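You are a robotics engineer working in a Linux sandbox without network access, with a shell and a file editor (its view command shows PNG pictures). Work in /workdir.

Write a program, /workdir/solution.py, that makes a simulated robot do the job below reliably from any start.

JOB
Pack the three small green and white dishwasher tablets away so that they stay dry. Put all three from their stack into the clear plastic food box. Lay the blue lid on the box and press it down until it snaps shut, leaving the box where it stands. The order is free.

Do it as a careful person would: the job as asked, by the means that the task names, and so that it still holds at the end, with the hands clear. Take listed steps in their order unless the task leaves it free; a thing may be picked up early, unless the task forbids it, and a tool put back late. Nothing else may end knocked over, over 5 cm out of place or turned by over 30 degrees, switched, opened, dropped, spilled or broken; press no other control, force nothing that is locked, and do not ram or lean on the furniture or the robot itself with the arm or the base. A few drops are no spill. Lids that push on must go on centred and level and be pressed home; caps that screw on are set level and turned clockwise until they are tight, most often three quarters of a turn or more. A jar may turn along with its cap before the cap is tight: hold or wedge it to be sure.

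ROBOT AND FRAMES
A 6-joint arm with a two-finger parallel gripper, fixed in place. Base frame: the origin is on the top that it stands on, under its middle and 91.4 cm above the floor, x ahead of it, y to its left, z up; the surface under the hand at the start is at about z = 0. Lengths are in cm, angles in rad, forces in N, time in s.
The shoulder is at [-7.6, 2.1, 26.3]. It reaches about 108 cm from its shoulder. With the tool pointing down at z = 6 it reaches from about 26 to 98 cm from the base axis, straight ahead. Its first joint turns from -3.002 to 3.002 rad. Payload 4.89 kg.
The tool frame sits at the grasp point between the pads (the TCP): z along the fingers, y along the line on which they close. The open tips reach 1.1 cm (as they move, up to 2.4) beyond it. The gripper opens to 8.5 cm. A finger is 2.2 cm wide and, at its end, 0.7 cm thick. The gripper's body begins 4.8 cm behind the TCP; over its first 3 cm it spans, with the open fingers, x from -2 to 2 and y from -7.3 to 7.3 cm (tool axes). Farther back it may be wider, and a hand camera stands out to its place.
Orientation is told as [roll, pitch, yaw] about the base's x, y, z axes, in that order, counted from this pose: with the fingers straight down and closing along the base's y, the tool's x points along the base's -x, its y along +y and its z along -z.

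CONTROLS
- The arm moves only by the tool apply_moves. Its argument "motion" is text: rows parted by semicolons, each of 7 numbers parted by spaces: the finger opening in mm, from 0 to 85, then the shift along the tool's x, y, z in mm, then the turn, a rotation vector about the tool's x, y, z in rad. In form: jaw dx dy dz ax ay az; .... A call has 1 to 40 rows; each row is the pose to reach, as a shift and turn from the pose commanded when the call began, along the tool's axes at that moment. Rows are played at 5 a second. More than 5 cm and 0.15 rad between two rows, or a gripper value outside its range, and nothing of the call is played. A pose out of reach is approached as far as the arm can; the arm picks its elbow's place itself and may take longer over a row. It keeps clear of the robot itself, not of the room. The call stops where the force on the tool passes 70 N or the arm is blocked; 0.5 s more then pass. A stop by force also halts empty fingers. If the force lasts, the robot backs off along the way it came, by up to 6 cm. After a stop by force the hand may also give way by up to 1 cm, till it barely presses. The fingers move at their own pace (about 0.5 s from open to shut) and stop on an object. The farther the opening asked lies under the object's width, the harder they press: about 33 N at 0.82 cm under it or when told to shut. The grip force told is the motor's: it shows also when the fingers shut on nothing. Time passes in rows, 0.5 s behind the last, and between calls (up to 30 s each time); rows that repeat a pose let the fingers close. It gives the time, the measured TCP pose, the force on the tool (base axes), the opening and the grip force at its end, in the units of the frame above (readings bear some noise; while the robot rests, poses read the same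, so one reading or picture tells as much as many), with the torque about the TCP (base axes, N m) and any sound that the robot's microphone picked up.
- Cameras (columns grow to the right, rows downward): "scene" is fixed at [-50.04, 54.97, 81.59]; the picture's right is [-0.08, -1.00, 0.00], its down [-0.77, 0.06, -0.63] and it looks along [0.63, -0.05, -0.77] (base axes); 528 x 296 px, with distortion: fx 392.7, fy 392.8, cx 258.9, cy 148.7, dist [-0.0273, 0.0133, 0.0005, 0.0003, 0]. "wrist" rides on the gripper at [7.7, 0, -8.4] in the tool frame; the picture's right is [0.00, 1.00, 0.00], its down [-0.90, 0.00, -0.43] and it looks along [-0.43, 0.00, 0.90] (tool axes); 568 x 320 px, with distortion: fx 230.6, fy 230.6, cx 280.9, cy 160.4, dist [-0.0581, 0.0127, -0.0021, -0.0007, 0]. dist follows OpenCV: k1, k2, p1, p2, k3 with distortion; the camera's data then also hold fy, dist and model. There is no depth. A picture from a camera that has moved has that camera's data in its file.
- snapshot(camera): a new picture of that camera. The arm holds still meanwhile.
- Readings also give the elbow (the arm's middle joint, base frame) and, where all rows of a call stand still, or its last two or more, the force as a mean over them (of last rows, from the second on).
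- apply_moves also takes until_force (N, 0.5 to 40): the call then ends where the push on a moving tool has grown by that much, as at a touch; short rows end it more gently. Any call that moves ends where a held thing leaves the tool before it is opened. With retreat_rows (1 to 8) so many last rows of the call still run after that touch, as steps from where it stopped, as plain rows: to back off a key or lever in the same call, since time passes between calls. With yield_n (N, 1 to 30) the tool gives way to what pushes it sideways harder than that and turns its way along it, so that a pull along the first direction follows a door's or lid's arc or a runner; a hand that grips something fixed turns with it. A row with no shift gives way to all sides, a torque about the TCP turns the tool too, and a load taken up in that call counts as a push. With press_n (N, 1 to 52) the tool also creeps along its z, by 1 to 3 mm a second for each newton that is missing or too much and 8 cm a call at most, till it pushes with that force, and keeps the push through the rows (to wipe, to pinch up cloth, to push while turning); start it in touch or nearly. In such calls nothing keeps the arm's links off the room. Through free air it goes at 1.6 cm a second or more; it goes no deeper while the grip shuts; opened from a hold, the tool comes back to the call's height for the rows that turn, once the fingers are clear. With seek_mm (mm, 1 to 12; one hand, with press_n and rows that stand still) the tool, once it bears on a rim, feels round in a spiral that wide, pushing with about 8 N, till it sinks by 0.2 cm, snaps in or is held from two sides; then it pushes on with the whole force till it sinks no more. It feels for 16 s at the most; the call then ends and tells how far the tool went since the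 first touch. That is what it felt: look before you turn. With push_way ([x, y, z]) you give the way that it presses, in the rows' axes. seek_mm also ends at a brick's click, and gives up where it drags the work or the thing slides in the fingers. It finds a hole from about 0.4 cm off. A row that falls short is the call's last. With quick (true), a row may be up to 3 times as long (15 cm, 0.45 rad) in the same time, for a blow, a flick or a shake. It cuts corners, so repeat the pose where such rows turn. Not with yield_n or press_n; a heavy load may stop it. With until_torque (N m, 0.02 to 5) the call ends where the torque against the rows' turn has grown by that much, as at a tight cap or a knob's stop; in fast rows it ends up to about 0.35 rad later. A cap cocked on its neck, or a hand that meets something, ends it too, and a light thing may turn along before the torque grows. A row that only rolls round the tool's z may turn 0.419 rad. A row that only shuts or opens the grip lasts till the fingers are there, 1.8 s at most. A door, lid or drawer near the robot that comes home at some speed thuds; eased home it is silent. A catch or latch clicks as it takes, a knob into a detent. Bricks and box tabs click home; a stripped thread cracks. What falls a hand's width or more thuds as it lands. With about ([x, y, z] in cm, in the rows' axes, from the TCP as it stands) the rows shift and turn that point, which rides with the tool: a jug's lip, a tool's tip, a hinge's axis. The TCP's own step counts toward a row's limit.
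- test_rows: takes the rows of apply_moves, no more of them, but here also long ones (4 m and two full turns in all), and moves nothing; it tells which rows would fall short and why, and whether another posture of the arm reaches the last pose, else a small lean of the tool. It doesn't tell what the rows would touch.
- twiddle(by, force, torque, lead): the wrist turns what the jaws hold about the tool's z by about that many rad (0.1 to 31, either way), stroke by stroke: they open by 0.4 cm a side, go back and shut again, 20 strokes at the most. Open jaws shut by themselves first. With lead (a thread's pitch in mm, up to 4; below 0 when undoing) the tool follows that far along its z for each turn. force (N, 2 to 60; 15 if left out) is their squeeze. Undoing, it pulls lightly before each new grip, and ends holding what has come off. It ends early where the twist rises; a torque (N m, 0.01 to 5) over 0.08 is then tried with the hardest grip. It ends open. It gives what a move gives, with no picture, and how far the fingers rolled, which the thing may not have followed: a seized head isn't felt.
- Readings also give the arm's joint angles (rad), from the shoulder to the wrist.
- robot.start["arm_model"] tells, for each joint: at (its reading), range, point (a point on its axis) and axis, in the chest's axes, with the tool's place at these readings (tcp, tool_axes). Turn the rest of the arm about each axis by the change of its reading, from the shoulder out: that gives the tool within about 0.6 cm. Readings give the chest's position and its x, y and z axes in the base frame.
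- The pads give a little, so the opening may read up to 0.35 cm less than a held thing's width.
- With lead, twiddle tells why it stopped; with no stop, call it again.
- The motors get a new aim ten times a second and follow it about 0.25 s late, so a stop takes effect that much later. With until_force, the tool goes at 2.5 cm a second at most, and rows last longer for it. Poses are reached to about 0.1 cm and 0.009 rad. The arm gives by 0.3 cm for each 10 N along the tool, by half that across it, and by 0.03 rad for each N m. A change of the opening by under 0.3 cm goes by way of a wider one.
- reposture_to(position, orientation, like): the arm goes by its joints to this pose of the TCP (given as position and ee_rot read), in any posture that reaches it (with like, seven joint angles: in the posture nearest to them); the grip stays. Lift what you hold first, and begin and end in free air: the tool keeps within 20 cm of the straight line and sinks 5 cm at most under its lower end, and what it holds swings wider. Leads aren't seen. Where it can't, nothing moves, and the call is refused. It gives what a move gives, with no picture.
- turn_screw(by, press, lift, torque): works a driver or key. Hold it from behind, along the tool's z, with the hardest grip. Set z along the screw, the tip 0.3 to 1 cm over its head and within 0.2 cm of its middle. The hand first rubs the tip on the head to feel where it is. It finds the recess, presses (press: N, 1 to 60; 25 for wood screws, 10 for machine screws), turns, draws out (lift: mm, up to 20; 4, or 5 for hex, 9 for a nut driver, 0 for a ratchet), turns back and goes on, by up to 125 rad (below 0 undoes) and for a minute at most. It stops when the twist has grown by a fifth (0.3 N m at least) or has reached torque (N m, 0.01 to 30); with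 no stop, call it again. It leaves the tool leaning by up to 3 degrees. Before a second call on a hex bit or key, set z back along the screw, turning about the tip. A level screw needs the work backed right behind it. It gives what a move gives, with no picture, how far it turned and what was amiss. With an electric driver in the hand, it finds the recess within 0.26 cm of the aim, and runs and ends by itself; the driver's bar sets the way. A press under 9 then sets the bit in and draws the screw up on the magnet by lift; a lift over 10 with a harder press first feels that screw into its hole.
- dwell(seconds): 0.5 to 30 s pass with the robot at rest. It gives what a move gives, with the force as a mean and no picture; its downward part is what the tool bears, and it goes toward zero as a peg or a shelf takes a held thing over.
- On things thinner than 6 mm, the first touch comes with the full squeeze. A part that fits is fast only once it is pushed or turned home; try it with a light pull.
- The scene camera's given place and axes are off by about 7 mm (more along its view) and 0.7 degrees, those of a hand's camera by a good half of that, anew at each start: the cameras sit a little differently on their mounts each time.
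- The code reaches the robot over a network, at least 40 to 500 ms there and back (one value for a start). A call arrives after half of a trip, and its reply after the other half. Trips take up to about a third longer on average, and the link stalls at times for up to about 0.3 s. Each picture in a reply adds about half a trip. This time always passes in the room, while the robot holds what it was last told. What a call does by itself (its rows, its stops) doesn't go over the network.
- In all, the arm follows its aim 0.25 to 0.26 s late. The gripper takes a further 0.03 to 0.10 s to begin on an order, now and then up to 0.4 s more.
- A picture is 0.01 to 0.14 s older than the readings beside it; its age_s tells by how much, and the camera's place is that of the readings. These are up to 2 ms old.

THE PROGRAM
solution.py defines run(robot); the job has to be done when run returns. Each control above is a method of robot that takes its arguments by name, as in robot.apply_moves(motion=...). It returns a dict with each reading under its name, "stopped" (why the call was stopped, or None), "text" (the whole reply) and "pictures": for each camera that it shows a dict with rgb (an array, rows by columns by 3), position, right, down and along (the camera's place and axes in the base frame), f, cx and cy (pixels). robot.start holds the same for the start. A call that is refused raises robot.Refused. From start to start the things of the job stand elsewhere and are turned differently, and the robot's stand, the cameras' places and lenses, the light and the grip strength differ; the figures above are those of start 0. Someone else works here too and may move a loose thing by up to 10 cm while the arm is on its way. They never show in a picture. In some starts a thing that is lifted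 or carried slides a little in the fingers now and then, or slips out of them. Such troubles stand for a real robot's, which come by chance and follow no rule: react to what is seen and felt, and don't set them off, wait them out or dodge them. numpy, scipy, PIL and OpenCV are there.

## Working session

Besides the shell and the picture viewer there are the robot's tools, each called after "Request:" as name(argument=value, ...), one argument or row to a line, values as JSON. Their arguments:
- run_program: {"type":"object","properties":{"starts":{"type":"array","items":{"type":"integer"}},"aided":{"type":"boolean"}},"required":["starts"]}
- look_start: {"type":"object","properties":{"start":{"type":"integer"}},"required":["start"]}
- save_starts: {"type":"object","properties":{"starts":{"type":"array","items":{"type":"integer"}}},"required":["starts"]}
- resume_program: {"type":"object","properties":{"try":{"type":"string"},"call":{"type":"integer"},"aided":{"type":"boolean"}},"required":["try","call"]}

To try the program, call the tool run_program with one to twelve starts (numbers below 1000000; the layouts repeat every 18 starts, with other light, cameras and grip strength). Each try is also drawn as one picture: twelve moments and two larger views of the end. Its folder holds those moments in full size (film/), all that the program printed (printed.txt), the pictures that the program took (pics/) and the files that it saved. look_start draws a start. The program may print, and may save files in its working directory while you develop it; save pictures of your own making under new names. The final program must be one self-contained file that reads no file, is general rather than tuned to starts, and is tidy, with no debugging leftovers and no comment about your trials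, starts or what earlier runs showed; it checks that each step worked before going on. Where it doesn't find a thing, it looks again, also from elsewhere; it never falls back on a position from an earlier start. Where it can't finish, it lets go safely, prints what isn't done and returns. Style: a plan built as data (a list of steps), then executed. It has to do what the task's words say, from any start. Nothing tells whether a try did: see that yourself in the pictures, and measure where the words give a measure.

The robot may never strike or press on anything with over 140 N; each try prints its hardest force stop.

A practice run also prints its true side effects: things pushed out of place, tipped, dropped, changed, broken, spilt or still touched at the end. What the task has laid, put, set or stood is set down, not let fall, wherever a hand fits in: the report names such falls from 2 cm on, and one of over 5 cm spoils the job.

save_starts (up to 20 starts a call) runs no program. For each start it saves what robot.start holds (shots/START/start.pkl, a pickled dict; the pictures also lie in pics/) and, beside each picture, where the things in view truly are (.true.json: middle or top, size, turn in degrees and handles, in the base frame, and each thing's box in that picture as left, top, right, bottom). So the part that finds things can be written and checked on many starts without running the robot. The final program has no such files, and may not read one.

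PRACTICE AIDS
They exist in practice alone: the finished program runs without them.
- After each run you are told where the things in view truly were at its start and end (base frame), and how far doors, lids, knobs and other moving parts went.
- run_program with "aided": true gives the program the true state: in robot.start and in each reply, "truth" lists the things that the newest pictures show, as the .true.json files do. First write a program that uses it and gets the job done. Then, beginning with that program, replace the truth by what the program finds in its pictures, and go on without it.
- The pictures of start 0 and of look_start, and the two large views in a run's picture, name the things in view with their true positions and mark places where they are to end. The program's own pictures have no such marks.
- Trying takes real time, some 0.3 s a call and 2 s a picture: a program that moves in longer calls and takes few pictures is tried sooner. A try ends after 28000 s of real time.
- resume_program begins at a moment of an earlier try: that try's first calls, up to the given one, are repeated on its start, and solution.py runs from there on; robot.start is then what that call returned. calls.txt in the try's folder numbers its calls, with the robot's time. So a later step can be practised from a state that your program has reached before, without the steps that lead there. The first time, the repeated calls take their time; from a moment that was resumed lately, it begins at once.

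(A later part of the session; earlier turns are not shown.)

```bash
cd /workdir && ls && cat dev/build.sh && wc -l dev/part1.py dev/part2.py && cat dev/part2.py
```

```text
dev
pics
runs
shots
solution.py
start0
#!/bin/sh
cd /workdir
if [ "$1" = final ]; then cat dev/part1.py dev/part2.py > solution.py; else cat dev/part1.py dev/part2.py dev/debug.py $1 > solution.py; fi
python3 -c "import ast;ast.parse(open('solution.py').read())" && python3 -m pyflakes solution.py 2>/dev/null; wc -l solution.py
  545 dev/part1.py
  698 dev/part2.py
 1243 total


# ------------------------------------------------------------------------------------- the arm


class Trouble(Exception):
    """Something is not as it should be. The step in hand may be tried again."""


@dataclass
class Load:
    """What the fingers hold: its pose in the tool's frame, and the pose from which it was taken."""
    name: str
    pose: np.ndarray
    origin: np.ndarray


class Arm:
    """Moves the tool from pose to pose and keeps track of where it is aimed and what it holds."""

    REACH_BY_HEIGHT = ([5, 14, 22, 36], [92.4, 91.6, 90.0, 85.2])
    TRAVEL_HEIGHT = 11.5

    def __init__(self, robot):
        self.robot = robot
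        self.reading = robot.start
        self.axis = np.add(robot.start["chest position"], robot.start["arm_model"]["point"][0])[:2]
        self.aim = self.pose
        self.wrist_range = robot.start["arm_model"]["range"][-1][1]
        lead = yaw_of(self.outward(self.aim)) - robot.start["joint angles"][0]
        self.wrist_offset = self.distance(self.aim) * np.sin(lead)
        self.opening = min(self.width, 8.5)
        self.load = None
        self.sounds = ""

    @property
    def pose(self):
        pose = shift(*self.reading["position"])
        pose[:3, :3] = Rotation.from_euler("xyz", self.reading["ee_rot"]).as_matrix()
        return pose @ DOWN

    @property
    def width(self):
        return self.reading["gripper_width"]

    def outward(self, pose):
        """The frame on the counter under the pose whose x axis points away from the arm's axis."""
        x, y = pose[:2, 3] - self.axis
        return shift(*pose[:2, 3]) @ turn(z=np.arctan2(y, x))

    def distance(self, pose):
        return norm(pose[:2, 3] - self.axis)

    def bearing(self, pose):
        """The first joint's angle with the tool at this pose."""
        return yaw_of(self.outward(pose)) - np.arcsin(self.wrist_offset / max(self.distance(pose), 20))

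    def heading(self, pose):
        """The tool's yaw, counted in such a way that the wrist never has to pass its stop."""
        return self.bearing(pose) + wrap(yaw_of(pose) - self.bearing(pose))

    def overreach(self, pose):
        return max(0.0, self.distance(pose) - np.interp(pose[2, 3], *self.REACH_BY_HEIGHT))

    def within_reach(self, pose):
        return shift(*-self.overreach(pose) * self.outward(pose)[:3, 0]) @ pose

    def awkwardness(self, pose):
        """Large if the arm can hardly take this pose, otherwise a small measure of the way to it."""
        spare = self.wrist_range - abs(self.heading(pose) - self.bearing(pose)) - tilt_of(pose) ** 2
        way = abs(self.heading(pose) - self.heading(self.aim)) + 0.05 * apart(pose, self.aim)
        return 100 * (spare < 0.015) + (spare < 0.2) + 10 * self.overreach(pose) + 0.1 * way

    def is_near(self, pose, distance, angle):
        off = to_vector(inv(self.aim) @ pose)
        return norm(off[:3]) < distance and norm(off[3:]) < angle

    def path(self, start, goal, step, twist):
        """Poses, at most a step and a twist apart, that take the tool or its load straight to the goal."""
        pivot = shift(*place_of(self.load.pose)) if self.load else np.eye(4)
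        ends = [np.r_[place_of(pose @ pivot), self.heading(pose), to_vector(turn(z=-yaw_of(pose)) @ pose @ DOWN)[3:]]
                for pose in (start, goal)]
        change = ends[1] - ends[0]
        count = int(np.ceil(max(norm(change[:3]) / step, (abs(change[3]) + norm(change[4:])) / twist, 1)))
        return [shift(*v[:3]) @ turn(z=v[3]) @ turn(*v[4:]) @ DOWN @ inv(pivot)
                for v in np.linspace(*ends, count + 1)[1:]]

    def play(self, poses, openings, until_force=None):
        """Runs the rows in one call and tells whether a touch ended it."""
        rows = [np.r_[10 * opening, to_vector(inv(self.aim) @ pose) * [10, 10, 10, 1, 1, 1]]
                for pose, opening in zip(poses, openings)]
        motion = "; ".join(" ".join(f"{value:.5f}" for value in row) for row in rows)
        guard = {"until_force": until_force} if until_force else {}
        self.reading = self.robot.apply_moves(motion=motion, **guard)
        self.aim, self.opening = poses[-1], openings[-1]
        self.sounds += f" {self.reading.get('heard') or ''}"
        stopped = self.reading["stopped"]
        if stopped or not self.is_near(self.pose, 0.35, 0.03):
            self.aim = self.pose
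        lost = "left the tool" in (stopped or "")
        if self.load and (lost or self.width < self.opening + 0.3):
            name, self.load = self.load.name, None
            raise Trouble(f"the {name} is no longer in the fingers")
        if lost:
            return self.move(poses[-1], until_force=until_force)
        if stopped and not until_force:
            raise Trouble(f"the arm was {stopped}")
        return bool(stopped)

    def move(self, *goals, step=3.5, twist=0.13, until_force=None):
        """Goes through the goals in straight lines and tells whether a touch ended the move."""
        poses = [self.aim]
        for goal in goals:
            poses += self.path(poses[-1], goal, step, twist)
        poses = poses[1:] + poses[-1:] * (until_force is None)
        most = 40 if until_force else 22
        for first in range(0, len(poses), most):
            part = poses[first:first + most]
            if not self.is_near(part[0], 4.9, 0.149):
                raise Trouble("the arm cannot follow this way")
            if self.play(part, [self.opening] * len(part), until_force):
                return True
        return False

    def travel(self, goal):
        """Goes to the goal over the top of the things on the counter."""
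        if self.is_near(goal, 1.5, 0.2):
            self.move(goal)
        else:
            low = [pose for pose in (self.aim, goal) if pose[2, 3] < self.TRAVEL_HEIGHT]
            self.move(*[at_height(pose, self.TRAVEL_HEIGHT) for pose in low], goal)

    def rise(self, height):
        if self.aim[2, 3] < height:
            self.move(self.within_reach(at_height(self.aim, height)), step=2)

    def settle(self, tolerance=0.06):
        """Takes up the play in the joints, so that the tool is where it is aimed."""
        goal = self.aim
        for _ in range(3):
            if self.is_near(self.pose, tolerance, 0.006):
                break
            self.aim = goal @ from_vector(0.7 * to_vector(inv(goal) @ self.pose))
            self.play([goal], [self.opening])

    def set_opening(self, opening):
        if opening != self.opening:
            self.play([self.aim] * 3, [opening] * 3)

    def grasp(self, name, thing, width):
        """Closes the fingers firmly on a thing of this pose and width."""
        self.play([self.aim] * 4, [max(0.0, width - 1.2)] * 4)
        if abs(self.width - width) > 0.35:
            found = self.width
            self.set_opening(found + 1.0)
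            raise Trouble(f"the fingers closed to {found:.1f} cm, not on the {name}")
        self.load = Load(name, inv(self.pose) @ thing, thing)

    def release(self):
        """Eases the squeeze and opens just enough to let go."""
        self.load = None
        openings = np.arange(self.width + 0.5, self.opening + 0.3, -0.4)[::-1].tolist()
        openings += openings[-1:] * 2
        self.play([self.aim] * len(openings), openings)


# ------------------------------------------------------------------------------------- the job

SEARCH = [(0, 64, 28), (0, 50, 20), (0, 76, 20), (0.15, 60, 24), (-0.15, 60, 24)]
TIP_OVER_FOOT = 0.5
SLOT_RANGE = 4.3
SLOT_LEAN = 0.2
HOVER_HEIGHT = 10.2


@dataclass
class TabletGrip:
    pose: np.ndarray
    width: float
    cost: float


@dataclass
class LidGrip:
    """A way to hold the lid: the tool's poses in the lid's frame, and how far the lid can shift in it."""
    pose: np.ndarray
    entry: np.ndarray
    width: float
    opening: float
    play: tuple
    cost: float


TAB_PINCH = shift(x=-LID_HALF[0] - 0.7, z=tip_reach(LID_TAB_WIDTH) - LID_TABS + 0.4) @ turn(z=np.pi) @ DOWN
RIM_PINCH = shift(y=LID_RIM_WIDTH / 2 - LID_HALF[1], z=tip_reach(LID_RIM_WIDTH) + LID_PANEL + 0.02) @ DOWN
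BY_TAB = LidGrip(TAB_PINCH, TAB_PINCH @ shift(x=-0.95), LID_TAB_WIDTH, 5.8, (0.3, 0.1, 2, 0.001, 0.15, 0.01), cost=0)
BY_RIM = [LidGrip(pose, pose @ shift(z=-0.3), LID_RIM_WIDTH, 2.6, LOOSE, cost=5) for pose in both_ways(RIM_PINCH)]


@dataclass
class Hook:
    """One move of hooking the lid on: a point of the lid goes to a place by the box's rim."""
    point: tuple
    place: tuple
    pitch: float
    roll: float
    step: float = 0.1
    force: float = 1.2
    slack: float = 0.3

    def lid_pose(self, box):
        return (box @ shift(z=BOX_HEIGHT) @ shift(*self.place) @ turn(x=self.roll) @ turn(y=self.pitch)
                @ inv(shift(*self.point)))


SKIRT_END = (LID_INSIDE_HALF[0], 0, -LID_SKIRT)
SKIRT_SIDE = (0, -LID_INSIDE_HALF[1], -LID_SKIRT)
OVER_THE_END = Hook(SKIRT_END, (8.7, -0.55, 1.8), 0.12, 0.13)
HOOK_ON = [
    Hook(SKIRT_END, (8.7, -0.55, 0.1), 0.12, 0.13, step=0.12),
    Hook(SKIRT_END, (8.0, -0.55, 0.1), 0.12, 0.13, step=0.15, force=3),
    Hook(SKIRT_END, (7.8, -0.55, 0.1), 0.0, 0.13),
    Hook(SKIRT_SIDE, (-0.35, -4.4, -0.5), 0.0, 0.13, step=0.15, force=3),
    Hook(SKIRT_SIDE, (-0.35, -4.2, -0.5), 0.0, 0.0),
]
SEAT = Hook(SKIRT_SIDE, (-0.35, -4.25, -1.3), 0.0, 0.0, step=0.06, slack=0.65)
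URGING_FORCE = 3.5


def is_seated(lid):
    return abs(lid[2, 3] - BOX_HEIGHT) < 0.33 and tilt_of(lid) < 0.04


def is_standing(lid):
    return abs(lid[2, 3] - LID_TABS) < 0.45 and tilt_of(lid) < 0.06


class Job:
    """The steps of the job, with what is known about where the things are."""

    def __init__(self, robot):
        self.robot = robot
        self.arm = Arm(robot)
        self.mount = np.eye(4)
        self.view = self.lid = self.lid_home = self.grip = self.box = self.tablet = None
        self.loose, self.packed, self.tried_grips = [], [], []
        self.unsure = self.had_mishap = False

    # Looking

    def look(self):
        """A picture from the hand, in which the hand and its load are hidden."""
        picture = self.robot.snapshot(camera="wrist")["pictures"]["wrist"]
        hand, load = self.arm.pose, self.arm.load
        hidden = [transform(hand, part) for part in hand_parts(self.arm.width)]
        if load and load.name == "lid":
            self.measure_held_lid(View(picture, self.mount, hidden))
            hidden.append(transform(hand @ load.pose, LID_OUTSIDE))
        elif load:
            hidden.append(Tablet(hand @ load.pose, 1.3 * np.array(self.tablet.size)).corners)
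        self.view = View(picture, self.mount, hidden)
        return self.view

    def measure_held_lid(self, view):
        hand, load = self.arm.pose, self.arm.load
        found = fit(lid_edges, view, hand @ load.pose, self.grip.play, (24, 14, 8, 5, 3, 2, 2))
        if found.match < 0.7 or tilt_of(inv(hand) @ found.pose) > 0.45:
            raise Trouble("the lid sits badly in the fingers")
        load.pose = inv(hand) @ found.pose

    def viewpoints(self, frame, height, ahead):
        """The two poses that have the frame's x axis across the picture, the handier one first."""
        poses = [self.arm.within_reach(side @ DOWN @ shift(x=ahead - CAMERA_OFFSET))
                 for side in both_ways(levelled(frame, height) @ turn(z=np.pi / 2))]
        return sorted(poses, key=self.arm.awkwardness)

    def leads(self):
        """Places that tell in which direction to search, the surest first."""
        yield from (pose for pose in (self.box, self.lid) if pose is not None)
        scene = View(self.robot.snapshot(camera="scene")["pictures"]["scene"])
        yield from lid_leads(scene)
        for _ in range(4):
            view = self.look()
            yield from lid_leads(view) + [tablet.pose for tablet in find_upright_tablets(view)]
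            around = self.arm.aim @ turn(z=np.pi / 2)
            self.arm.move(min(around, around @ turn(z=0.7), key=self.arm.awkwardness))

    def lookouts(self, last):
        """Poses from which to search. Each place is viewed from both sides, in case of glare."""
        if last is not None:
            yield from self.viewpoints(self.arm.outward(last), height=22, ahead=9)
        tried = []
        for lead in self.leads():
            bearing = yaw_of(self.arm.outward(lead))
            if all(abs(wrap(bearing - other)) > 0.25 for other in tried):
                tried.append(bearing)
                for swing, distance, height in SEARCH:
                    frame = shift(*self.arm.axis) @ turn(z=bearing + swing) @ shift(x=distance)
                    yield from self.viewpoints(frame, height, ahead=0.3 * height + 1.5)
            if self.lid is not None:
                return

    def locate(self, name, last, find, close_view):
        """Finds a thing, and returns once it has been seen from the close view that belongs to it."""
        direct = [] if last is None or self.unsure else [close_view(last)]
        for viewpoint in chain(direct, self.lookouts(last)):
            for _ in range(4):
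                self.arm.travel(self.arm.within_reach(viewpoint))
                found = find(self.look())
                if found is None:
                    break
                viewpoint = close_view(found)
                if self.arm.is_near(self.arm.within_reach(viewpoint), 1.5, 0.2):
                    self.unsure = False
                    return found
        raise Trouble(f"the {name} was not found")

    def see_lid(self, view):
        lid = find_lid(view)
        if lid is not None and is_standing(lid):
            lid = fit(lid_edges, view, levelled(lid, LID_TABS), STANDING, (5, 3, 2)).pose
        if lid is not None:
            self.lid = lid
        return lid

    def see_box(self, view):
        box = None if self.box is None else refit_box(view, self.box)
        if box is None:
            box = find_box(view)
        if box is not None:
            self.box = box if self.box is None else facing_like(box, self.box)
            return self.box
        return None

    def is_in_box(self, tablet):
        return gap_to(place_of(tablet.pose), self.box, *BOX_HALF) < -1.2

    def see_tablet(self, view):
        """The pose of the tablet to take next: one that lies on top, is easy to grip and is near the last one."""
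        def cost(tablet):
            buried = any(other.lies_on(tablet) for other in self.loose)
            return self.tablet_grip(tablet).cost + 50 * buried + apart(tablet.pose, near) - 3 * tablet.foot
        self.see_box(view)
        self.loose = [tablet for tablet in find_tablets(view, self.had_mishap)
< truncated lines 359-384 >
...[1])
            self.see_box(self.look())
            inside = max(inside, self.tablets_in_box(), key=len)
        self.packed = inside

    def find_box_and_stack(self):
        self.check_box()
        if self.see_tablet(self.view) is None:
            self.locate_tablet()

    def line_up_camera(self):
        """Measures how the hand's camera sits on its mount, by viewing the lid from two sides."""
        def high_view(lid):
            return self.viewpoints(self.arm.outward(lid) @ shift(x=-7), height=22, ahead=8)[0]
        lid = self.locate("lid", self.lid, self.see_lid, high_view)
        views = [self.view]
        for pose in self.viewpoints(self.arm.outward(lid), height=self.arm.TRAVEL_HEIGHT, ahead=5):
            self.arm.travel(pose)
            views.append(self.look())
        self.arm.travel(high_view(lid))
        views.append(self.look())
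        mount, lid, misfit = calibrate(views, levelled(lid, LID_TABS))
        if misfit > 0.7:
            raise Trouble("the pictures of the lid do not agree")
        self.mount, self.lid, self.lid_home = mount, lid, lid

    # The tablets

    def tablet_grip(self, tablet):
        """The grip that keeps best clear of the tablet's neighbours and has not failed before."""
        obstacles = [(self.box, *BOX_HALF, BOX_HEIGHT), (self.lid, *LID_HALF, self.lid[2, 3] + 0.8)]
        obstacles += [(other.pose, other.size[0] / 2, other.size[1] / 2, other.foot + other.size[2])
                      for other in self.loose if other is not tablet]
        options = []
        for quarter, lean in product(range(4), (0, 0.25, -0.25, 0.5, -0.5)):
            width = tablet.size[1 - quarter % 2]
            tips = at_height(tablet.pose, tablet.foot + TIP_OVER_FOOT + 1.1 * abs(np.sin(lean)))
            pose = tips @ turn(z=quarter * np.pi / 2) @ DOWN @ turn(y=lean) @ shift(z=-tip_reach(width))
            gap = room(transform(pose, hand_points(width + 1.6)), obstacles)
            failures = sum(apart(pose, old) < 1.6 and abs(pose[:3, 1] @ old[:3, 1]) > 0.85 for old in self.tried_grips)
            cost = 10 * max(0.0, 0.6 - gap) + 15 * failures + 2 * (quarter % 2) + 4 * abs(lean)
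            options.append(TabletGrip(pose, width, cost + self.arm.awkwardness(pose)))
        return min(options, key=lambda grip: grip.cost)

    @staticmethod
    def backed_off(grip, height):
        """The pose on the grip's line of approach at this height."""
        return grip @ shift(z=(height - grip[2, 3]) / grip[2, 2])

    def over_tablet(self):
        return self.backed_off(self.tablet_grip(self.tablet).pose, max(HOVER_HEIGHT, self.tablet.pose[2, 3] + 6))

    def locate_tablet(self):
        self.arm.set_opening(TABLET_SIZE[1] + 1.6)
        self.locate("next tablet", self.tablet and self.tablet.pose, self.see_tablet, lambda _: self.over_tablet())

    def pick_up_tablet(self):
        self.locate_tablet()
        self.tablet.rest_on_pile()
        grip, above = self.tablet_grip(self.tablet), self.over_tablet()
        self.tried_grips.append(grip.pose)
        self.arm.set_opening(grip.width + 1.6)
        self.arm.move(above)
        self.arm.settle(0.12)
        if self.arm.move(grip.pose, step=0.4, until_force=3):
            self.arm.move(above, step=2)
            raise Trouble("the hand met something on its way to the tablet")
        self.arm.settle(0.15)
        self.arm.grasp("tablet", self.tablet.pose, grip.width)
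        self.tried_grips.clear()
        self.arm.move(self.backed_off(grip.pose, self.arm.TRAVEL_HEIGHT), step=2)

    def free_slot(self):
        """The place along the box that leaves the fingers most room; the ends are filled first."""
        half = self.arm.width / 2 + 1.0
        outline = np.vstack([np.linspace((x, -1.8, 0), (x, 1.8, 0), 7) for x in np.linspace(-half, half, 9)])
        obstacles = [(tablet.pose, tablet.size[0] / 2, tablet.size[1] / 2, BOX_HEIGHT) for tablet in self.packed]
        farthest = SLOT_RANGE - max(0.0, self.arm.width - TABLET_SIZE[1]) / 2
        return max(np.linspace(-farthest, farthest, 41),
                   key=lambda x: min(room(outline + [x, 0, 0], obstacles), 1.5) + 0.01 * abs(x))

    def slot_pose(self, box):
        """The tool's pose for setting the tablet down. At the ends it leans, to keep the knuckles off the rim."""
        slot = self.free_slot()
        frame = box @ shift(x=slot, z=BOX_FLOOR + TIP_OVER_FOOT) @ turn(y=-SLOT_LEAN * slot / SLOT_RANGE)
        return min((side @ DOWN @ shift(z=-tip_reach(self.arm.width))
                    for side in both_ways(frame @ turn(z=np.pi / 2))), key=self.arm.awkwardness)

    def put_in_box(self):
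        def go_over_slot():
            pose = self.slot_pose(self.box)
            self.arm.travel(self.backed_off(pose, self.arm.TRAVEL_HEIGHT))
            return pose
        down = go_over_slot()
        if not box_stands_at(self.look(), self.box):
            self.locate_box()
            down = go_over_slot()
        above = self.arm.aim
        self.arm.settle(0.12)
        touched = (self.arm.move(down @ shift(z=-1.3), step=0.4, until_force=3)
                   or self.arm.move(down @ shift(z=0.5), step=0.08, until_force=1.5))
        if not touched or self.arm.pose[2, 3] > down[2, 3] + TABLET_SIZE[1] + 0.4:
            self.arm.move(above, step=2)
            raise Trouble("the tablet did not come down on the floor of the box")
        self.packed.append(Tablet(inv(self.box) @ self.let_go(), self.tablet.size))

    def pack_tablet(self, count):
        if self.unsure:
            self.check_box()
        if len(self.packed) < count:
            self.pick_up_tablet()
            self.put_in_box()
            self.check_box()
        if len(self.packed) < count:
            raise Trouble("the tablet is not in the box")

    # The lid

    def check_lid(self):
        """Finds the lid from right over its middle."""
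        def over(lid):
            return self.viewpoints(lid, height=max(15.0, lid[2, 3] + 10), ahead=6)[0]
        return self.locate("lid", self.lid, self.see_lid, over)

    def lid_grip(self, lid):
        """The best way to take the lid at this pose: its cost, the grip and the lid's frame for it."""
        options = []
        for grip, frame in product([BY_TAB, *BY_RIM], both_ways(lid)):
            hand = transform(frame @ grip.entry, hand_points(grip.opening))
            gap = min(room(hand, [(self.box, *BOX_HALF, BOX_HEIGHT - 0.3)]), hand[:, 2].min() + 0.4)
            strain = self.arm.awkwardness(at_height(frame @ grip.entry, self.arm.TRAVEL_HEIGHT))
            options.append((grip.cost + 20 * max(0.0, 0.6 - gap) + strain, grip, frame))
        return min(options, key=lambda option: option[0])

    def pick_up_lid(self):
        lid = self.check_lid()
        if tilt_of(lid) > 1.1 or lid[2, 3] < LID_TABS - 0.45:
            raise Trouble("the lid lies on its edge or upside down")
        _, grip, frame = self.lid_grip(lid)
        above = self.backed_off(frame @ grip.entry, max(HOVER_HEIGHT, transform(frame, LID_BODY)[:, 2].max() + 5))
        self.arm.set_opening(grip.opening)
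        self.arm.travel(above)
        if self.arm.move(frame @ grip.entry, step=0.4, until_force=3):
            self.arm.move(above, step=2)
            raise Trouble("the hand met something on its way to the lid")
        self.arm.settle()
        if grip is BY_TAB:
            self.ease_onto_tab(frame @ grip.pose)
        else:
            self.arm.move(frame @ grip.pose)
            self.arm.settle()
        self.arm.grasp("lid", self.arm.pose @ inv(grip.pose) if grip is BY_TAB else frame, grip.width)
        self.grip = grip

    def ease_onto_tab(self, pinch):
        """The tab is thin, so the fingers nudge the lid and stay against it while they close slowly."""
        self.arm.move(pinch @ shift(x=0.15), step=0.12)
        openings = BY_TAB.opening - 0.35 * np.array([0, 1, 1, 2, 2, 3, 3])
        self.arm.play([self.arm.aim @ shift(x=0.04 * k) for k in range(len(openings))], openings)

    def carry_lid(self, place, watchful=True):
        """Lifts the lid no higher than the way requires, checks the grip and brings it just over this pose."""
        arm, load = self.arm, self.arm.load

        def raised(lid, headroom):
            return shift(z=max(1.0, headroom - transform(lid, LID_BODY)[:, 2].min())) @ lid

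        def is_free(pose):
            body = np.vstack([transform(pose @ load.pose, LID_BODY), transform(pose, hand_points(arm.width))])
            return room(body, [(self.box, *BOX_HALF, BOX_HEIGHT)]) > 0
        low = [raised(lid, 1.0) @ inv(load.pose) for lid in (arm.aim @ load.pose, place)]
        headroom = 1.0 if is_standing(place) and all(map(is_free, arm.path(*low, 2, 0.2))) else BOX_HEIGHT + 2.5
        arm.move(raised(arm.aim @ load.pose, headroom) @ inv(load.pose), step=1)
        if watchful:
            self.look()
        arm.move(raised(place, headroom) @ inv(load.pose), step=2.5)

    def clear_place(self):
        """A place for the held lid, by its first one, from which it can be taken by a tab."""
        def cost(place):
            return (self.lid_grip(place)[0] + self.arm.awkwardness(place @ inv(self.arm.load.pose))
                    + 0.1 * apart(place, self.lid_home))
        return min((side for out, angle in product((0, 3, 6), (-0.3, 0.3)) for side in
                    both_ways(self.arm.outward(self.lid_home) @ shift(x=out, z=LID_TABS) @ turn(z=angle))), key=cost)

    def follow(self, hook, box):
        """Makes one move of the hooking and tells whether it ended with a touch.

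        After an early touch the lid is measured again, as it may have slid, and urged on a little harder.
        """
        for force in (hook.force, URGING_FORCE):
            goal = hook.lid_pose(box) @ inv(self.arm.load.pose)
            touched = self.arm.move(goal, step=hook.step, twist=0.011, until_force=force)
            if self.arm.is_near(goal, hook.slack, 0.025):
                return touched
            self.look()
        raise Trouble("the lid did not come down over the box's rim")

    def hook_lid_on(self):
        arm, load = self.arm, self.arm.load
        box = min(both_ways(self.box), key=lambda side: arm.awkwardness(SEAT.lid_pose(side) @ inv(load.pose)))
        self.carry_lid(OVER_THE_END.lid_pose(box))
        self.look()
        arm.move(OVER_THE_END.lid_pose(box) @ inv(load.pose), step=1, twist=0.05)
        arm.settle()
        arm.sounds = ""
        for hook in HOOK_ON:
            self.follow(hook, box)
        felt = self.follow(SEAT, box)
        self.look()
        if not ("snap" in arm.sounds or felt and (arm.pose @ load.pose)[2, 3] < BOX_HEIGHT + 0.7):
            raise Trouble("the lid does not rest on the box")
        self.lid = self.let_go()
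        if not is_seated(self.check_lid()):
            raise Trouble("the lid does not sit level on the box")

    def lay_lid(self):
        """A lid that cannot be taken from the counter by a tab is first stood where it can."""
        if self.unsure and is_seated(self.check_lid()):
            return
        if not (is_standing(self.lid) and self.lid_grip(self.lid)[1] is BY_TAB):
            self.pick_up_lid()
            self.put_back()
        self.locate_box()
        self.pick_up_lid()
        self.hook_lid_on()

    def press_lid(self):
        if self.unsure:
            self.lay_lid()
        self.arm.set_opening(0.0)
        for along, force in ((0, 20), (0, 35), (5, 30), (-5, 30)):
            tips = levelled(self.lid, BOX_HEIGHT + LID_PANEL) @ shift(x=along)
            touch = min((side @ DOWN @ shift(z=-tip_reach(0)) for side in both_ways(tips @ turn(z=np.pi / 2))),
                        key=self.arm.awkwardness)
            self.arm.move(shift(z=1.5) @ touch, step=2)
            felt = self.arm.move(shift(z=-1.8) @ touch, step=0.085, until_force=force)
            self.arm.move(shift(z=1.5) @ touch, step=1)
            if "snap" in self.arm.sounds or not felt:
                break
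        if "snap" not in self.arm.sounds:
            raise Trouble("no snap was heard")
        if not is_seated(self.check_lid()):
            raise Trouble("the lid does not sit level on the box")

    # Letting go

    def let_go(self):
        """Opens the fingers, backs away and gives the pose at which the load was left."""
        place = self.arm.pose @ self.arm.load.pose
        by_tab = self.arm.load.name == "lid" and self.grip is BY_TAB
        self.arm.release()
        free = self.arm.aim @ shift(x=-0.4 * by_tab)
        self.arm.move(free, self.backed_off(free, self.arm.TRAVEL_HEIGHT + 1), step=1.5)
        return place

    def put_back(self):
        """Sets the load down: a tablet where it was taken from, the lid on a clear place."""
        load = self.arm.load
        place = self.clear_place() if load.name == "lid" else load.origin
        down = place @ inv(load.pose)
        if load.name == "lid":
            self.carry_lid(place, watchful=False)
            self.lid = place
        else:
            self.arm.travel(at_height(down, self.arm.TRAVEL_HEIGHT))
        if not self.arm.move(shift(z=0.8) @ down, step=0.4, until_force=2):
            self.arm.move(shift(z=-0.3) @ down, step=0.1, until_force=1.5)
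        self.let_go()

    def recover(self):
        """After a mishap the load is set down, and the hand looks afresh from high up."""
        self.unsure = self.had_mishap = True
        if self.arm.load:
            self.put_back()
        self.arm.rise(20)

    def withdraw(self):
        if self.arm.load:
            self.put_back()
        self.arm.rise(25)


# ------------------------------------------------------------------------------------ the plan


@dataclass
class Step:
    goal: str
    act: Callable
    tries: int


def make_plan(job):
    return [
        Step("find the lid and line up the hand's camera on it", job.line_up_camera, 4),
        Step("find the box and the stack", job.find_box_and_stack, 3),
        *[Step(f"put tablet {count} of {TABLETS} into the box", partial(job.pack_tablet, count), 6)
          for count in range(1, TABLETS + 1)],
        Step("lay the lid on the box", job.lay_lid, 10),
        Step("press the lid until it snaps shut", job.press_lid, 4),
    ]


def carry_out(step, job):
    for attempt in range(step.tries):
        try:
            if attempt:
                job.recover()
            step.act()
        except (Trouble, job.robot.Refused) as trouble:
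            print(f"While trying to {step.goal}: {trouble}.")
        else:
            return True
    return False


def run(robot):
    job = Job(robot)
    plan = make_plan(job)
    while plan and carry_out(plan[0], job):
        plan.pop(0)
    last = Step("let go and move the hand clear", job.withdraw, 3)
    if not carry_out(last, job):
        plan.append(last)
    if plan:
        print("Not done: " + "; ".join(step.goal for step in plan) + ".")
    else:
        print("The tablets are packed and the lid is shut.")
```

```bash
cd /workdir && cat dev/x7.py; cut -c1-220 runs/035_start2/trace.txt | head -120
```

```text
# practice only: make the remembered places stale, as if the things had been moved
import random
_ST = {}
def _stale(job, what):
    rng = _ST.setdefault('rng', random.Random(int(job.robot.start['pictures']['wrist']['f'] * 1000)))
    a, d = rng.uniform(0, 6.3), rng.uniform(1.5, 9)
    _p('!! STALE %s by %.1f' % (what, d))
    return shift(d * np.cos(a), d * np.sin(a))
def _once(key):
    first = key not in _ST; _ST[key] = 1; return first
_put, _hook, _chk = Job.put_in_box, Job.hook_lid_on, Job.lid_grip
def put(self):
    if len(self.packed) == 1 and _once('put'): self.box = _stale(self, 'box (tablet)') @ self.box
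    _put(self)
def hook(self):
    if _once('hook'): self.box = _stale(self, 'box (lid)') @ self.box
    _hook(self)
_cl = Job.check_lid
def cl(self):
    lid = _cl(self)
    if _once('lid'): self.lid = lid = _stale(self, 'lid') @ lid
    return lid
Job.put_in_box, Job.hook_lid_on, Job.check_lid = put, hook, cl
_r0 = _run
def _run(robot): _ST.clear(); _r0(robot)
1 PIC 0 scene dish [31.1, 32.5, 4.0] -135.0 t0 | dish [31.1, 32.5, 2.4] -135.0 t0 | dish [31.1, 32.5, 0.8] -135.0 t0 | food [44.0, 54.3, 3.0] 151.0 t0
2 t3 move<travel<locate 9 rows  [46.21, 50.03, 27.99] [-0.002, -0.003, -0.71] [-0.3, 0.4, 0.5] 8.56 0.0  
3 PIC 1 wrist dish [31.1, 32.5, 4.0] -135.0 t0 | dish [31.1, 32.5, 2.4] -135.0 t0 | dish [31.1, 32.5, 0.8] -135.0 t0 | food [44.0, 54.3, 3.0] 151.0 t0 | lid [61.5, 62.9, 1.8] -135.0 t0
     see_lid (61.79 63.37 1.42 y45.0 t0.0)
4 t5 move<travel<locate 6 rows  [56.91, 58.26, 21.96] [0.002, 0.0, -0.719] [0.5, 0.3, -0.7] 8.56 0.0  
5 PIC 2 wrist dish [31.1, 32.5, 4.0] -135.0 t0 | dish [31.1, 32.5, 2.4] -135.0 t0 | dish [31.1, 32.5, 0.8] -135.0 t0 | food [44.0, 54.3, 3.0] 151.0 t0 | lid [61.5, 62.9, 1.8] -135.0 t0
     see_lid (61.66 63.30 1.90 y44.8 t0.0)
6 t7 move<travel<line_up_camera 5 rows  [63.61, 61.45, 11.41] [0.0, 0.0, -0.719] [-0.3, -0.8, 0.0] 8.56 0.0  
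7 PIC 3 wrist dish [31.1, 32.5, 4.0] -135.0 t0 | dish [31.1, 32.5, 2.4] -135.0 t0 | dish [31.1, 32.5, 0.8] -135.0 t0 | food [44.0, 54.3, 3.0] 151.0 t0 | lid [61.5, 62.9, 1.8] -135.0 t0
8 t12 move<travel<line_up_camera 22 rows  [60.05, 64.72, 11.52] [0.0, 0.002, 2.047] [-0.3, 0.2, 0.6] 8.56 0.1  
9 t13 move<travel<line_up_camera 4 rows  [59.61, 65.15, 11.51] [0.0, 0.002, 2.419] [0.4, 0.1, -0.1] 8.56 0.1  
10 PIC 4 wrist dish [31.1, 32.5, 4.0] -135.0 t0 | dish [31.1, 32.5, 2.4] -135.0 t0 | dish [31.1, 32.5, 0.8] -135.0 t0 | food [44.0, 54.3, 3.0] 151.0 t0 | lid [61.5, 62.9, 1.8] -135.0 t0
11 t15 move<travel<line_up_camera 5 rows  [57.23, 57.62, 22.01] [-0.002, 0.002, 2.417] [-0.4, -0.1, -0.8] 8.56 0.1  
12 PIC 5 wrist dish [31.1, 32.5, 4.0] -135.0 t0 | dish [31.1, 32.5, 2.4] -135.0 t0 | dish [31.1, 32.5, 0.8] -135.0 t0 | food [44.0, 54.3, 3.0] 151.0 t0 | lid [61.5, 62.9, 1.8] -135.0 t0
     line_up_camera [-0.41  0.09 -0.31 -0.25  0.03  0.06]
13 t17 move<travel<locate 6 rows  [49.78, 46.56, 28.02] [-0.002, 0.002, 2.417] [0.1, 0.2, -0.4] 8.56 0.0  
14 PIC 6 wrist dish [31.1, 32.5, 4.0] -135.0 t0 | dish [31.1, 32.5, 2.4] -135.0 t0 | dish [31.1, 32.5, 0.8] -135.0 t0 | food [44.0, 54.3, 3.0] 151.0 t0 | lid [61.5, 62.9, 1.8] -135.0 t0
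     see_box (44.16 54.31 -0.00 y-28.9 t0.0)
15 t21 move<travel<locate 12 rows  [46.26, 58.13, 12.49] [0.002, 0.002, 1.066] [-0.5, 0.3, -1.4] 8.56 0.0  
16 PIC 7 wrist dish [31.1, 32.5, 4.0] -135.0 t0 | dish [31.1, 32.5, 2.4] -135.0 t0 | dish [31.1, 32.5, 0.8] -135.0 t0 | food [44.0, 54.3, 3.0] 151.0 t0 | lid [61.5, 62.9, 1.8] -135.0 t0
     see_box (44.01 54.30 -0.00 y-29.0 t0.0)
     check_box []
     see_box (44.01 54.30 -0.00 y-29.0 t0.0)
     see_tablet []
17 t23 set_opening<locate_tablet<find_box_and_stack 3 rows  [46.26, 58.11, 12.5] [0.003, 0.002, 1.066] [-0.4, 0.1, -1.2] 4.24 0.0  
18 t26 move<travel<locate 13 rows  [44.45, 51.23, 28.08] [-0.002, 0.0, 2.529] [-0.1, -0.7, 1.2] 4.24 0.1  
19 PIC 8 wrist dish [31.1, 32.5, 4.0] -135.0 t0 | dish [31.1, 32.5, 2.4] -135.0 t0 | dish [31.1, 32.5, 0.8] -135.0 t0 | food [44.0, 54.3, 3.0] 151.0 t0 | lid [61.5, 62.9, 1.8] -135.0 t0
     see_box (44.08 54.33 -0.00 y-29.1 t0.0)
     see_tablet ['(31.25 32.65 4.09 y45.0 t0.0)(3.6, 2.6, 1.6)']
20 t30 move<travel<locate 16 rows  [31.22, 32.67, 10.17] [0.003, 0.0, 0.784] [0.0, -0.7, 0.8] 4.24 0.0  
21 PIC 9 wrist dish [31.1, 32.5, 4.0] -135.0 t0 | dish [31.1, 32.5, 2.4] -135.0 t0 | dish [31.1, 32.5, 0.8] -135.0 t0 | food [44.0, 54.3, 3.0] 151.0 t0 | lid [61.5, 62.9, 1.8] -135.0 t0
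     see_box None
     see_tablet ['(31.16 32.57 4.01 y44.9 t0.0)(3.6, 2.6, 1.6)']
22 t33 move<travel<locate 2 rows  [31.19, 32.56, 10.18] [0.003, 0.0, 0.784] [-0.7, -0.1, 0.9] 4.24 0.0  
23 PIC 10 wrist dish [31.1, 32.5, 4.0] -135.0 t0 | dish [31.1, 32.5, 2.4] -135.0 t0 | dish [31.1, 32.5, 0.8] -135.0 t0 | food [44.0, 54.3, 3.0] 151.0 t0 | lid [61.5, 62.9, 1.8] -135.0 t0
     see_box None
     see_tablet ['(31.13 32.54 4.07 y44.6 t0.0)(3.6, 2.6, 1.6)']
24 t35 move<pick_up_tablet<pack_tablet 2 rows  [31.19, 32.56, 10.17] [0.003, 0.0, 0.784] [0.8, 1.4, 0.4] 4.24 0.0  
25 t36 settle<pick_up_tablet<pack_tablet 1 rows  [31.19, 32.56, 10.17] [0.003, 0.0, 0.775] [-0.4, 0.4, 0.2] 4.24 0.1  
26 t39 move<pick_up_tablet<pack_tablet 11 rows 3 [31.13, 32.53, 6.07] [0.003, 0.0, 0.777] [-0.2, -0.7, 0.1] 4.24 0.1  
27 t41 grasp<pick_up_tablet<pack_tablet 4 rows  [31.13, 32.53, 6.08] [0.003, 0.0, 0.777] [-0.3, 0.7, 0.8] 2.59 26.8  
28 t42 move<pick_up_tablet<pack_tablet 4 rows  [31.14, 32.63, 11.35] [0.003, 0.0, 0.777] [0.4, -0.1, -0.1] 2.59 26.3  
     free_slot -4.3
29 t44 move<travel<go_over_slot 9 rows  [45.95, 53.37, 11.46] [-0.199, 0.0, 1.057] [-0.1, -0.2, -0.2] 2.59 26.8  
30 PIC 11 wrist dish [46.3, 53.2, 9.4] -119.0 t12 | dish [31.1, 32.5, 2.4] -135.0 t0 | dish [31.1, 32.5, 0.8] -135.0 t0 | food [44.0, 54.3, 3.0] 151.0 t0 | lid [61.5, 62.9, 1.8] -135.0 t0
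31 t45 settle<put_in_box<put 1 rows  [45.89, 53.28, 11.45] [-0.199, 0.0, 1.067] [0.7, 0.9, 0.1] 2.59 26.6  
32 t50 move<put_in_box<put 18 rows 3 [47.24, 52.44, 4.44] [-0.199, 0.001, 1.067] [0.4, -0.1, -0.6] 2.59 25.8  
33 t53 move<put_in_box<put 23 rows 1.5 [47.42, 52.35, 3.51] [-0.199, 0.0, 1.067] [-0.2, -0.3, -1.0] 2.59 26.6 stopped in row 16: the force on the tool changed by as much  
34 t55 release<let_go<put_in_box 6 rows  [47.42, 52.36, 3.5] [-0.199, 0.0, 1.067] [-0.5, 0.0, 0.1] 3.13 0.1  
35 t58 move<let_go<put_in_box 9 rows  [45.79, 53.36, 12.43] [-0.199, 0.0, 1.067] [0.1, 0.5, -0.3] 3.13 0.1  
36 t59 move<travel<locate 3 rows  [46.11, 58.44, 12.38] [-0.007, 0.002, 1.062] [0.0, 0.2, -0.6] 3.13 0.0  
37 PIC 12 wrist dish [47.9, 52.1, 1.2] -119.0 t0 | dish [31.1, 32.5, 2.4] -135.0 t0 | dish [31.1, 32.5, 0.8] -135.0 t0 | food [44.3, 54.2, 3.0] 151.0 t0 | lid [61.5, 62.9, 1.8] -135.0 t0
     see_box (44.31 54.20 -0.00 y-29.2 t0.0)
     check_box ['(-4.13 0.07 1.39 y89.8 t0.0)']
38 t60 set_opening<locate_tablet<pick_up_tablet 3 rows  [46.12, 58.43, 12.38] [-0.005, 0.002, 1.061] [-1.0, 0.2, 0.3] 4.19 0.1  
39 t63 move<travel<locate 11 rows  [31.06, 32.61, 10.17] [-0.008, 0.0, 0.777] [0.0, 0.3, 0.2] 4.19 0.0  
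40 PIC 13 wrist dish [47.9, 52.1, 1.2] -119.0 t0 | dish [31.1, 32.5, 2.4] -135.0 t0 | dish [31.1, 32.5, 0.8] -135.0 t0 | food [44.3, 54.2, 3.0] 151.0 t0 | lid [61.5, 62.9, 1.8] -135.0 t0
     see_box None
     see_tablet ['(31.14 32.53 2.50 y44.9 t0.0)(3.6, 2.6, 1.6)']
41 t66 move<pick_up_tablet<pack_tablet 2 rows  [31.06, 32.62, 10.16] [-0.008, 0.0, 0.777] [0.2, 0.2, 0.4] 4.19 0.0  
42 t67 settle<pick_up_tablet<pack_tablet 1 rows  [31.14, 32.6, 10.15] [0.004, -0.003, 0.787] [0.1, -0.1, 0.0] 4.19 0.1  
43 t67 settle<pick_up_tablet<pack_tablet 1 rows  [31.17, 32.5, 10.28] [-0.002, 0.003, 0.786] [-0.9, 0.2, -0.3] 4.19 0.0  
44 t71 move<pick_up_tablet<pack_tablet 15 rows 3 [31.13, 32.43, 4.45] [-0.002, 0.005, 0.786] [0.7, 0.0, -0.1] 4.19 0.1  
45 t72 settle<pick_up_tablet<pack_tablet 1 rows  [31.11, 32.55, 4.5] [0.002, -0.002, 0.78] [-0.5, -0.2, 0.5] 4.19 0.0  
46 t73 grasp<pick_up_tablet<pack_tablet 4 rows  [31.12, 32.54, 4.52] [0.002, -0.002, 0.78] [-0.6, -0.9, 0.1] 2.62 26.5  
47 t75 move<pick_up_tablet<pack_tablet 5 rows  [31.11, 32.46, 11.55] [0.002, -0.002, 0.78] [0.0, 0.6, -0.2] 2.62 26.4  
!! STALE box (tablet) by 8.9
     free_slot 4.29
48 t77 move<travel<go_over_slot 8 rows  [33.37, 55.94, 11.53] [0.199, -0.003, 1.054] [0.2, -0.5, -0.5] 2.62 26.7  
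49 PIC 14 wrist dish [47.9, 52.1, 1.2] -119.0 t0 | dish [33.0, 56.1, 9.5] -119.0 t11 | dish [31.1, 32.5, 0.8] -135.0 t0 | food [44.3, 54.2, 3.0] 151.0 t0 | lid [61.5, 62.9, 1.8] -135.0 t0
50 t78 move<travel<locate 3 rows  [37.52, 58.78, 12.61] [0.0, -0.004, 1.054] [-0.7, -0.1, -0.3] 2.62 26.5  
51 PIC 15 wrist dish [47.9, 52.1, 1.2] -119.0 t0 | dish [37.5, 58.8, 10.5] -119.0 t0 | dish [31.1, 32.5, 0.8] -135.0 t0 | food [44.3, 54.2, 3.0] 151.0 t0 | lid [61.5, 62.9, 1.8] -135.0 t0
     see_box (44.25 54.21 -0.00 y-29.6 t0.0)
52 t81 move<travel<locate 4 rows  [46.58, 57.96, 12.56] [0.002, -0.004, 1.054] [0.7, 0.1, -0.9] 2.62 26.8  
53 PIC 16 wrist dish [47.9, 52.1, 1.2] -119.0 t0 | dish [46.6, 58.0, 10.5] -119.0 t0 | dish [31.1, 32.5, 0.8] -135.0 t0 | food [44.3, 54.2, 3.0] 151.0 t0 | lid [61.5, 62.9, 1.8] -135.0 t0
     see_box (44.28 54.20 -0.00 y-29.2 t0.0)
     free_slot 4.29
54 t82 move<travel<go_over_slot 3 rows  [42.43, 55.09, 11.77] [0.199, -0.002, 1.054] [-0.3, 0.7, 0.5] 2.62 26.6  
55 t83 settle<put_in_box<put 1 rows  [42.47, 55.31, 11.49] [0.199, -0.002, 1.065] [0.8, 0.0, -0.3] 2.62 26.9  
56 t87 move<put_in_box<put 18 rows 3 [41.3, 55.97, 4.42] [0.199, -0.003, 1.063] [-0.6, 0.0, -0.2] 2.62 27.0  
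57 t91 move<put_in_box<put 23 rows 1.5 [41.06, 56.1, 3.51] [0.199, -0.002, 1.063] [-0.5, 0.4, 0.8] 2.62 27.4 stopped in row 14: the force on the tool changed by as much  
58 t93 release<let_go<put_in_box 6 rows  [41.06, 56.09, 3.49] [0.199, -0.002, 1.063] [0.0, -0.6, 0.7] 3.13 0.1  
59 t95 move<let_go<put_in_box 9 rows  [42.55, 55.17, 12.5] [0.199, -0.002, 1.063] [-0.3, 0.1, -0.4] 3.13 0.1  
60 t96 move<travel<locate 3 rows  [46.48, 58.09, 12.45] [0.002, -0.002, 1.063] [0.0, 0.5, 0.1] 3.13 0.1  
61 PIC 17 wrist dish [47.9, 52.1, 1.2] -119.0 t0 | dish [40.7, 56.3, 1.2] -119.0 t0 | dish [31.1, 32.5, 0.8] -135.0 t0 | food [44.2, 54.2, 3.0] 151.0 t0 | lid [61.5, 62.9, 1.8] -135.0 t0
     see_box (44.27 54.23 -0.00 y-29.2 t0.0)
     check_box ['(4.07 -0.10 1.34 y-89.7 t0.0)', '(-4.15 0.08 1.38 y-89.9 t0.0)']
62 t98 set_opening<locate_tablet<pick_up_tablet 3 rows  [46.46, 58.08, 12.44] [0.0, -0.002, 1.063] [-0.3, -0.4, 0.7] 4.25 0.1  
63 t101 move<travel<locate 11 rows  [31.34, 32.56, 10.13] [-0.002, -0.004, 0.785] [-0.8, 0.5, -0.1] 4.25 0.1  
64 PIC 18 wrist dish [47.9, 52.1, 1.2] -119.0 t0 | dish [40.7, 56.3, 1.2] -119.0 t0 | dish [31.1, 32.5, 0.8] -135.0 t0 | food [44.2, 54.2, 3.0] 151.0 t0 | lid [61.5, 62.9, 1.8] -135.0 t0
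     see_box None
     see_tablet ['(31.14 32.50 0.97 y44.7 t0.0)(3.6, 2.6, 1.6)']
65 t104 move<pick_up_tablet<pack_tablet 2 rows  [31.31, 32.57, 10.23] [-0.002, -0.004, 0.785] [0.1, 0.0, 0.0] 4.25 0.0  
66 t104 settle<pick_up_tablet<pack_tablet 1 rows  [31.13, 32.44, 10.21] [0.002, 0.009, 0.777] [0.3, -0.1, 0.6] 4.25 0.0  
67 t105 settle<pick_up_tablet<pack_tablet 1 rows  [31.11, 32.42, 10.21] [-0.002, -0.003, 0.776] [0.3, 0.3, 0.6] 4.25 0.1  
68 t106 settle<pick_up_tablet<pack_tablet 1 rows  [31.07, 32.6, 10.23] [0.003, -0.002, 0.784] [-0.5, 0.0, -0.6] 4.25 0.1  
69 t111 move<pick_up_tablet<pack_tablet 19 rows 3 [31.04, 32.6, 2.85] [0.003, 0.0, 0.782] [0.4, -0.7, 0.0] 4.25 0.0  
70 t112 grasp<pick_up_tablet<pack_tablet 4 rows  [31.04, 32.6, 2.85] [0.003, -0.002, 0.782] [-0.6, 0.1, -0.5] 2.61 26.5  
71 t114 move<pick_up_tablet<pack_tablet 6 rows  [30.9, 32.58, 11.58] [0.003, 0.0, 0.782] [0.5, -0.4, -0.8] 2.61 26.7  
     free_slot 0.0
72 t116 move<travel<go_over_slot 9 rows  [43.9, 54.28, 11.71] [0.005, -0.002, 1.063] [1.0, 0.1, 0.2] 2.61 26.8  
73 PIC 19 wrist dish [47.9, 52.1, 1.2] -119.0 t0 | dish [40.7, 56.3, 1.2] -119.0 t0 | dish [43.9, 54.3, 9.5] -119.0 t0 | food [44.2, 54.2, 3.0] 151.0 t0 | lid [61.5, 62.9, 1.8] -135.0 t0
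74 t121 move<put_in_box<put 18 rows 3 [44.38, 54.23, 4.44] [-0.003, -0.002, 1.063] [-0.6, -1.0, -0.8] 2.61 26.7  
75 t124 move<put_in_box<put 23 rows 1.5 [44.44, 54.32, 3.36] [-0.003, -0.002, 1.063] [-0.2, -0.4, -0.3] 2.61 27.2 stopped in row 16: the force on the tool changed by as much  
76 t126 release<let_go<put_in_box 6 rows  [44.44, 54.32, 3.35] [-0.003, -0.002, 1.063] [0.7, -0.7, 0.1] 3.15 0.1  
77 t129 move<let_go<put_in_box 9 rows  [44.49, 54.18, 12.53] [-0.003, -0.004, 1.063] [0.2, 0.2, 1.1] 3.15 0.1  
78 t130 move<travel<locate 3 rows  [46.52, 58.2, 12.53] [0.002, 0.005, 1.056] [0.4, -0.6, -0.2] 3.15 0.1  
79 PIC 20 wrist dish [48.3, 51.8, 1.2] -119.0 t0 | dish [40.4, 56.5, 1.2] -119.0 t0 | dish [44.5, 54.3, 1.2] -119.0 t0 | food [44.2, 54.2, 3.0] 151.0 t0 | lid [61.5, 62.9, 1.8] -135.0 t0
     see_box (44.27 54.22 -0.00 y-29.2 t0.0)
     check_box ['(-0.13 -0.20 1.43 y89.7 t0.0)', '(4.44 -0.13 1.27 y-89.5 t0.0)', '(-4.70 0.06 1.27 y89.9 t0.0)']
80 t131 move<travel<locate 2 rows  [46.53, 58.19, 12.53] [0.0, 0.005, 1.056] [-0.3, -0.1, 1.0] 3.15 0.1  
81 PIC 21 wrist dish [48.3, 51.8, 1.2] -119.0 t0 | dish [40.4, 56.5, 1.2] -119.0 t0 | dish [44.5, 54.3, 1.2] -119.0 t0 | food [44.2, 54.2, 3.0] 151.0 t0 | lid [61.5, 62.9, 1.8] -135.0 t0
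     see_box (44.26 54.23 -0.00 y-29.1 t0.0)
82 t134 move<travel<locate 11 rows  [60.52, 64.22, 14.92] [0.005, 0.0, 2.356] [-0.6, 0.5, 0.1] 3.15 0.2  
83 PIC 22 wrist dish [48.3, 51.8, 1.2] -119.0 t0 | dish [40.4, 56.5, 1.2] -119.0 t0 | dish [44.5, 54.3, 1.2] -119.0 t0 | food [44.2, 54.2, 3.0] 151.0 t0 | lid [61.5, 62.9, 1.8] -135.0 t0
     see_lid (61.57 62.97 1.90 y44.9 t0.0)
!! STALE lid by 7.9
84 t136 set_opening<pick_up_lid<lay_lid 3 rows  [60.51, 64.22, 14.92] [0.005, 0.0, 2.355] [-0.2, 0.2, -0.4] 2.64 0.1  
85 t140 move<travel<pick_up_lid 15 rows  [59.86, 66.19, 10.16] [0.0, 0.002, 0.782] [0.3, 0.6, -0.3] 2.64 0.2  
86 t143 move<pick_up_lid<lay_lid 13 rows 3 [59.82, 66.18, 4.94] [0.0, 0.002, 0.782] [-0.4, -0.5, 0.1] 2.64 0.1  
```

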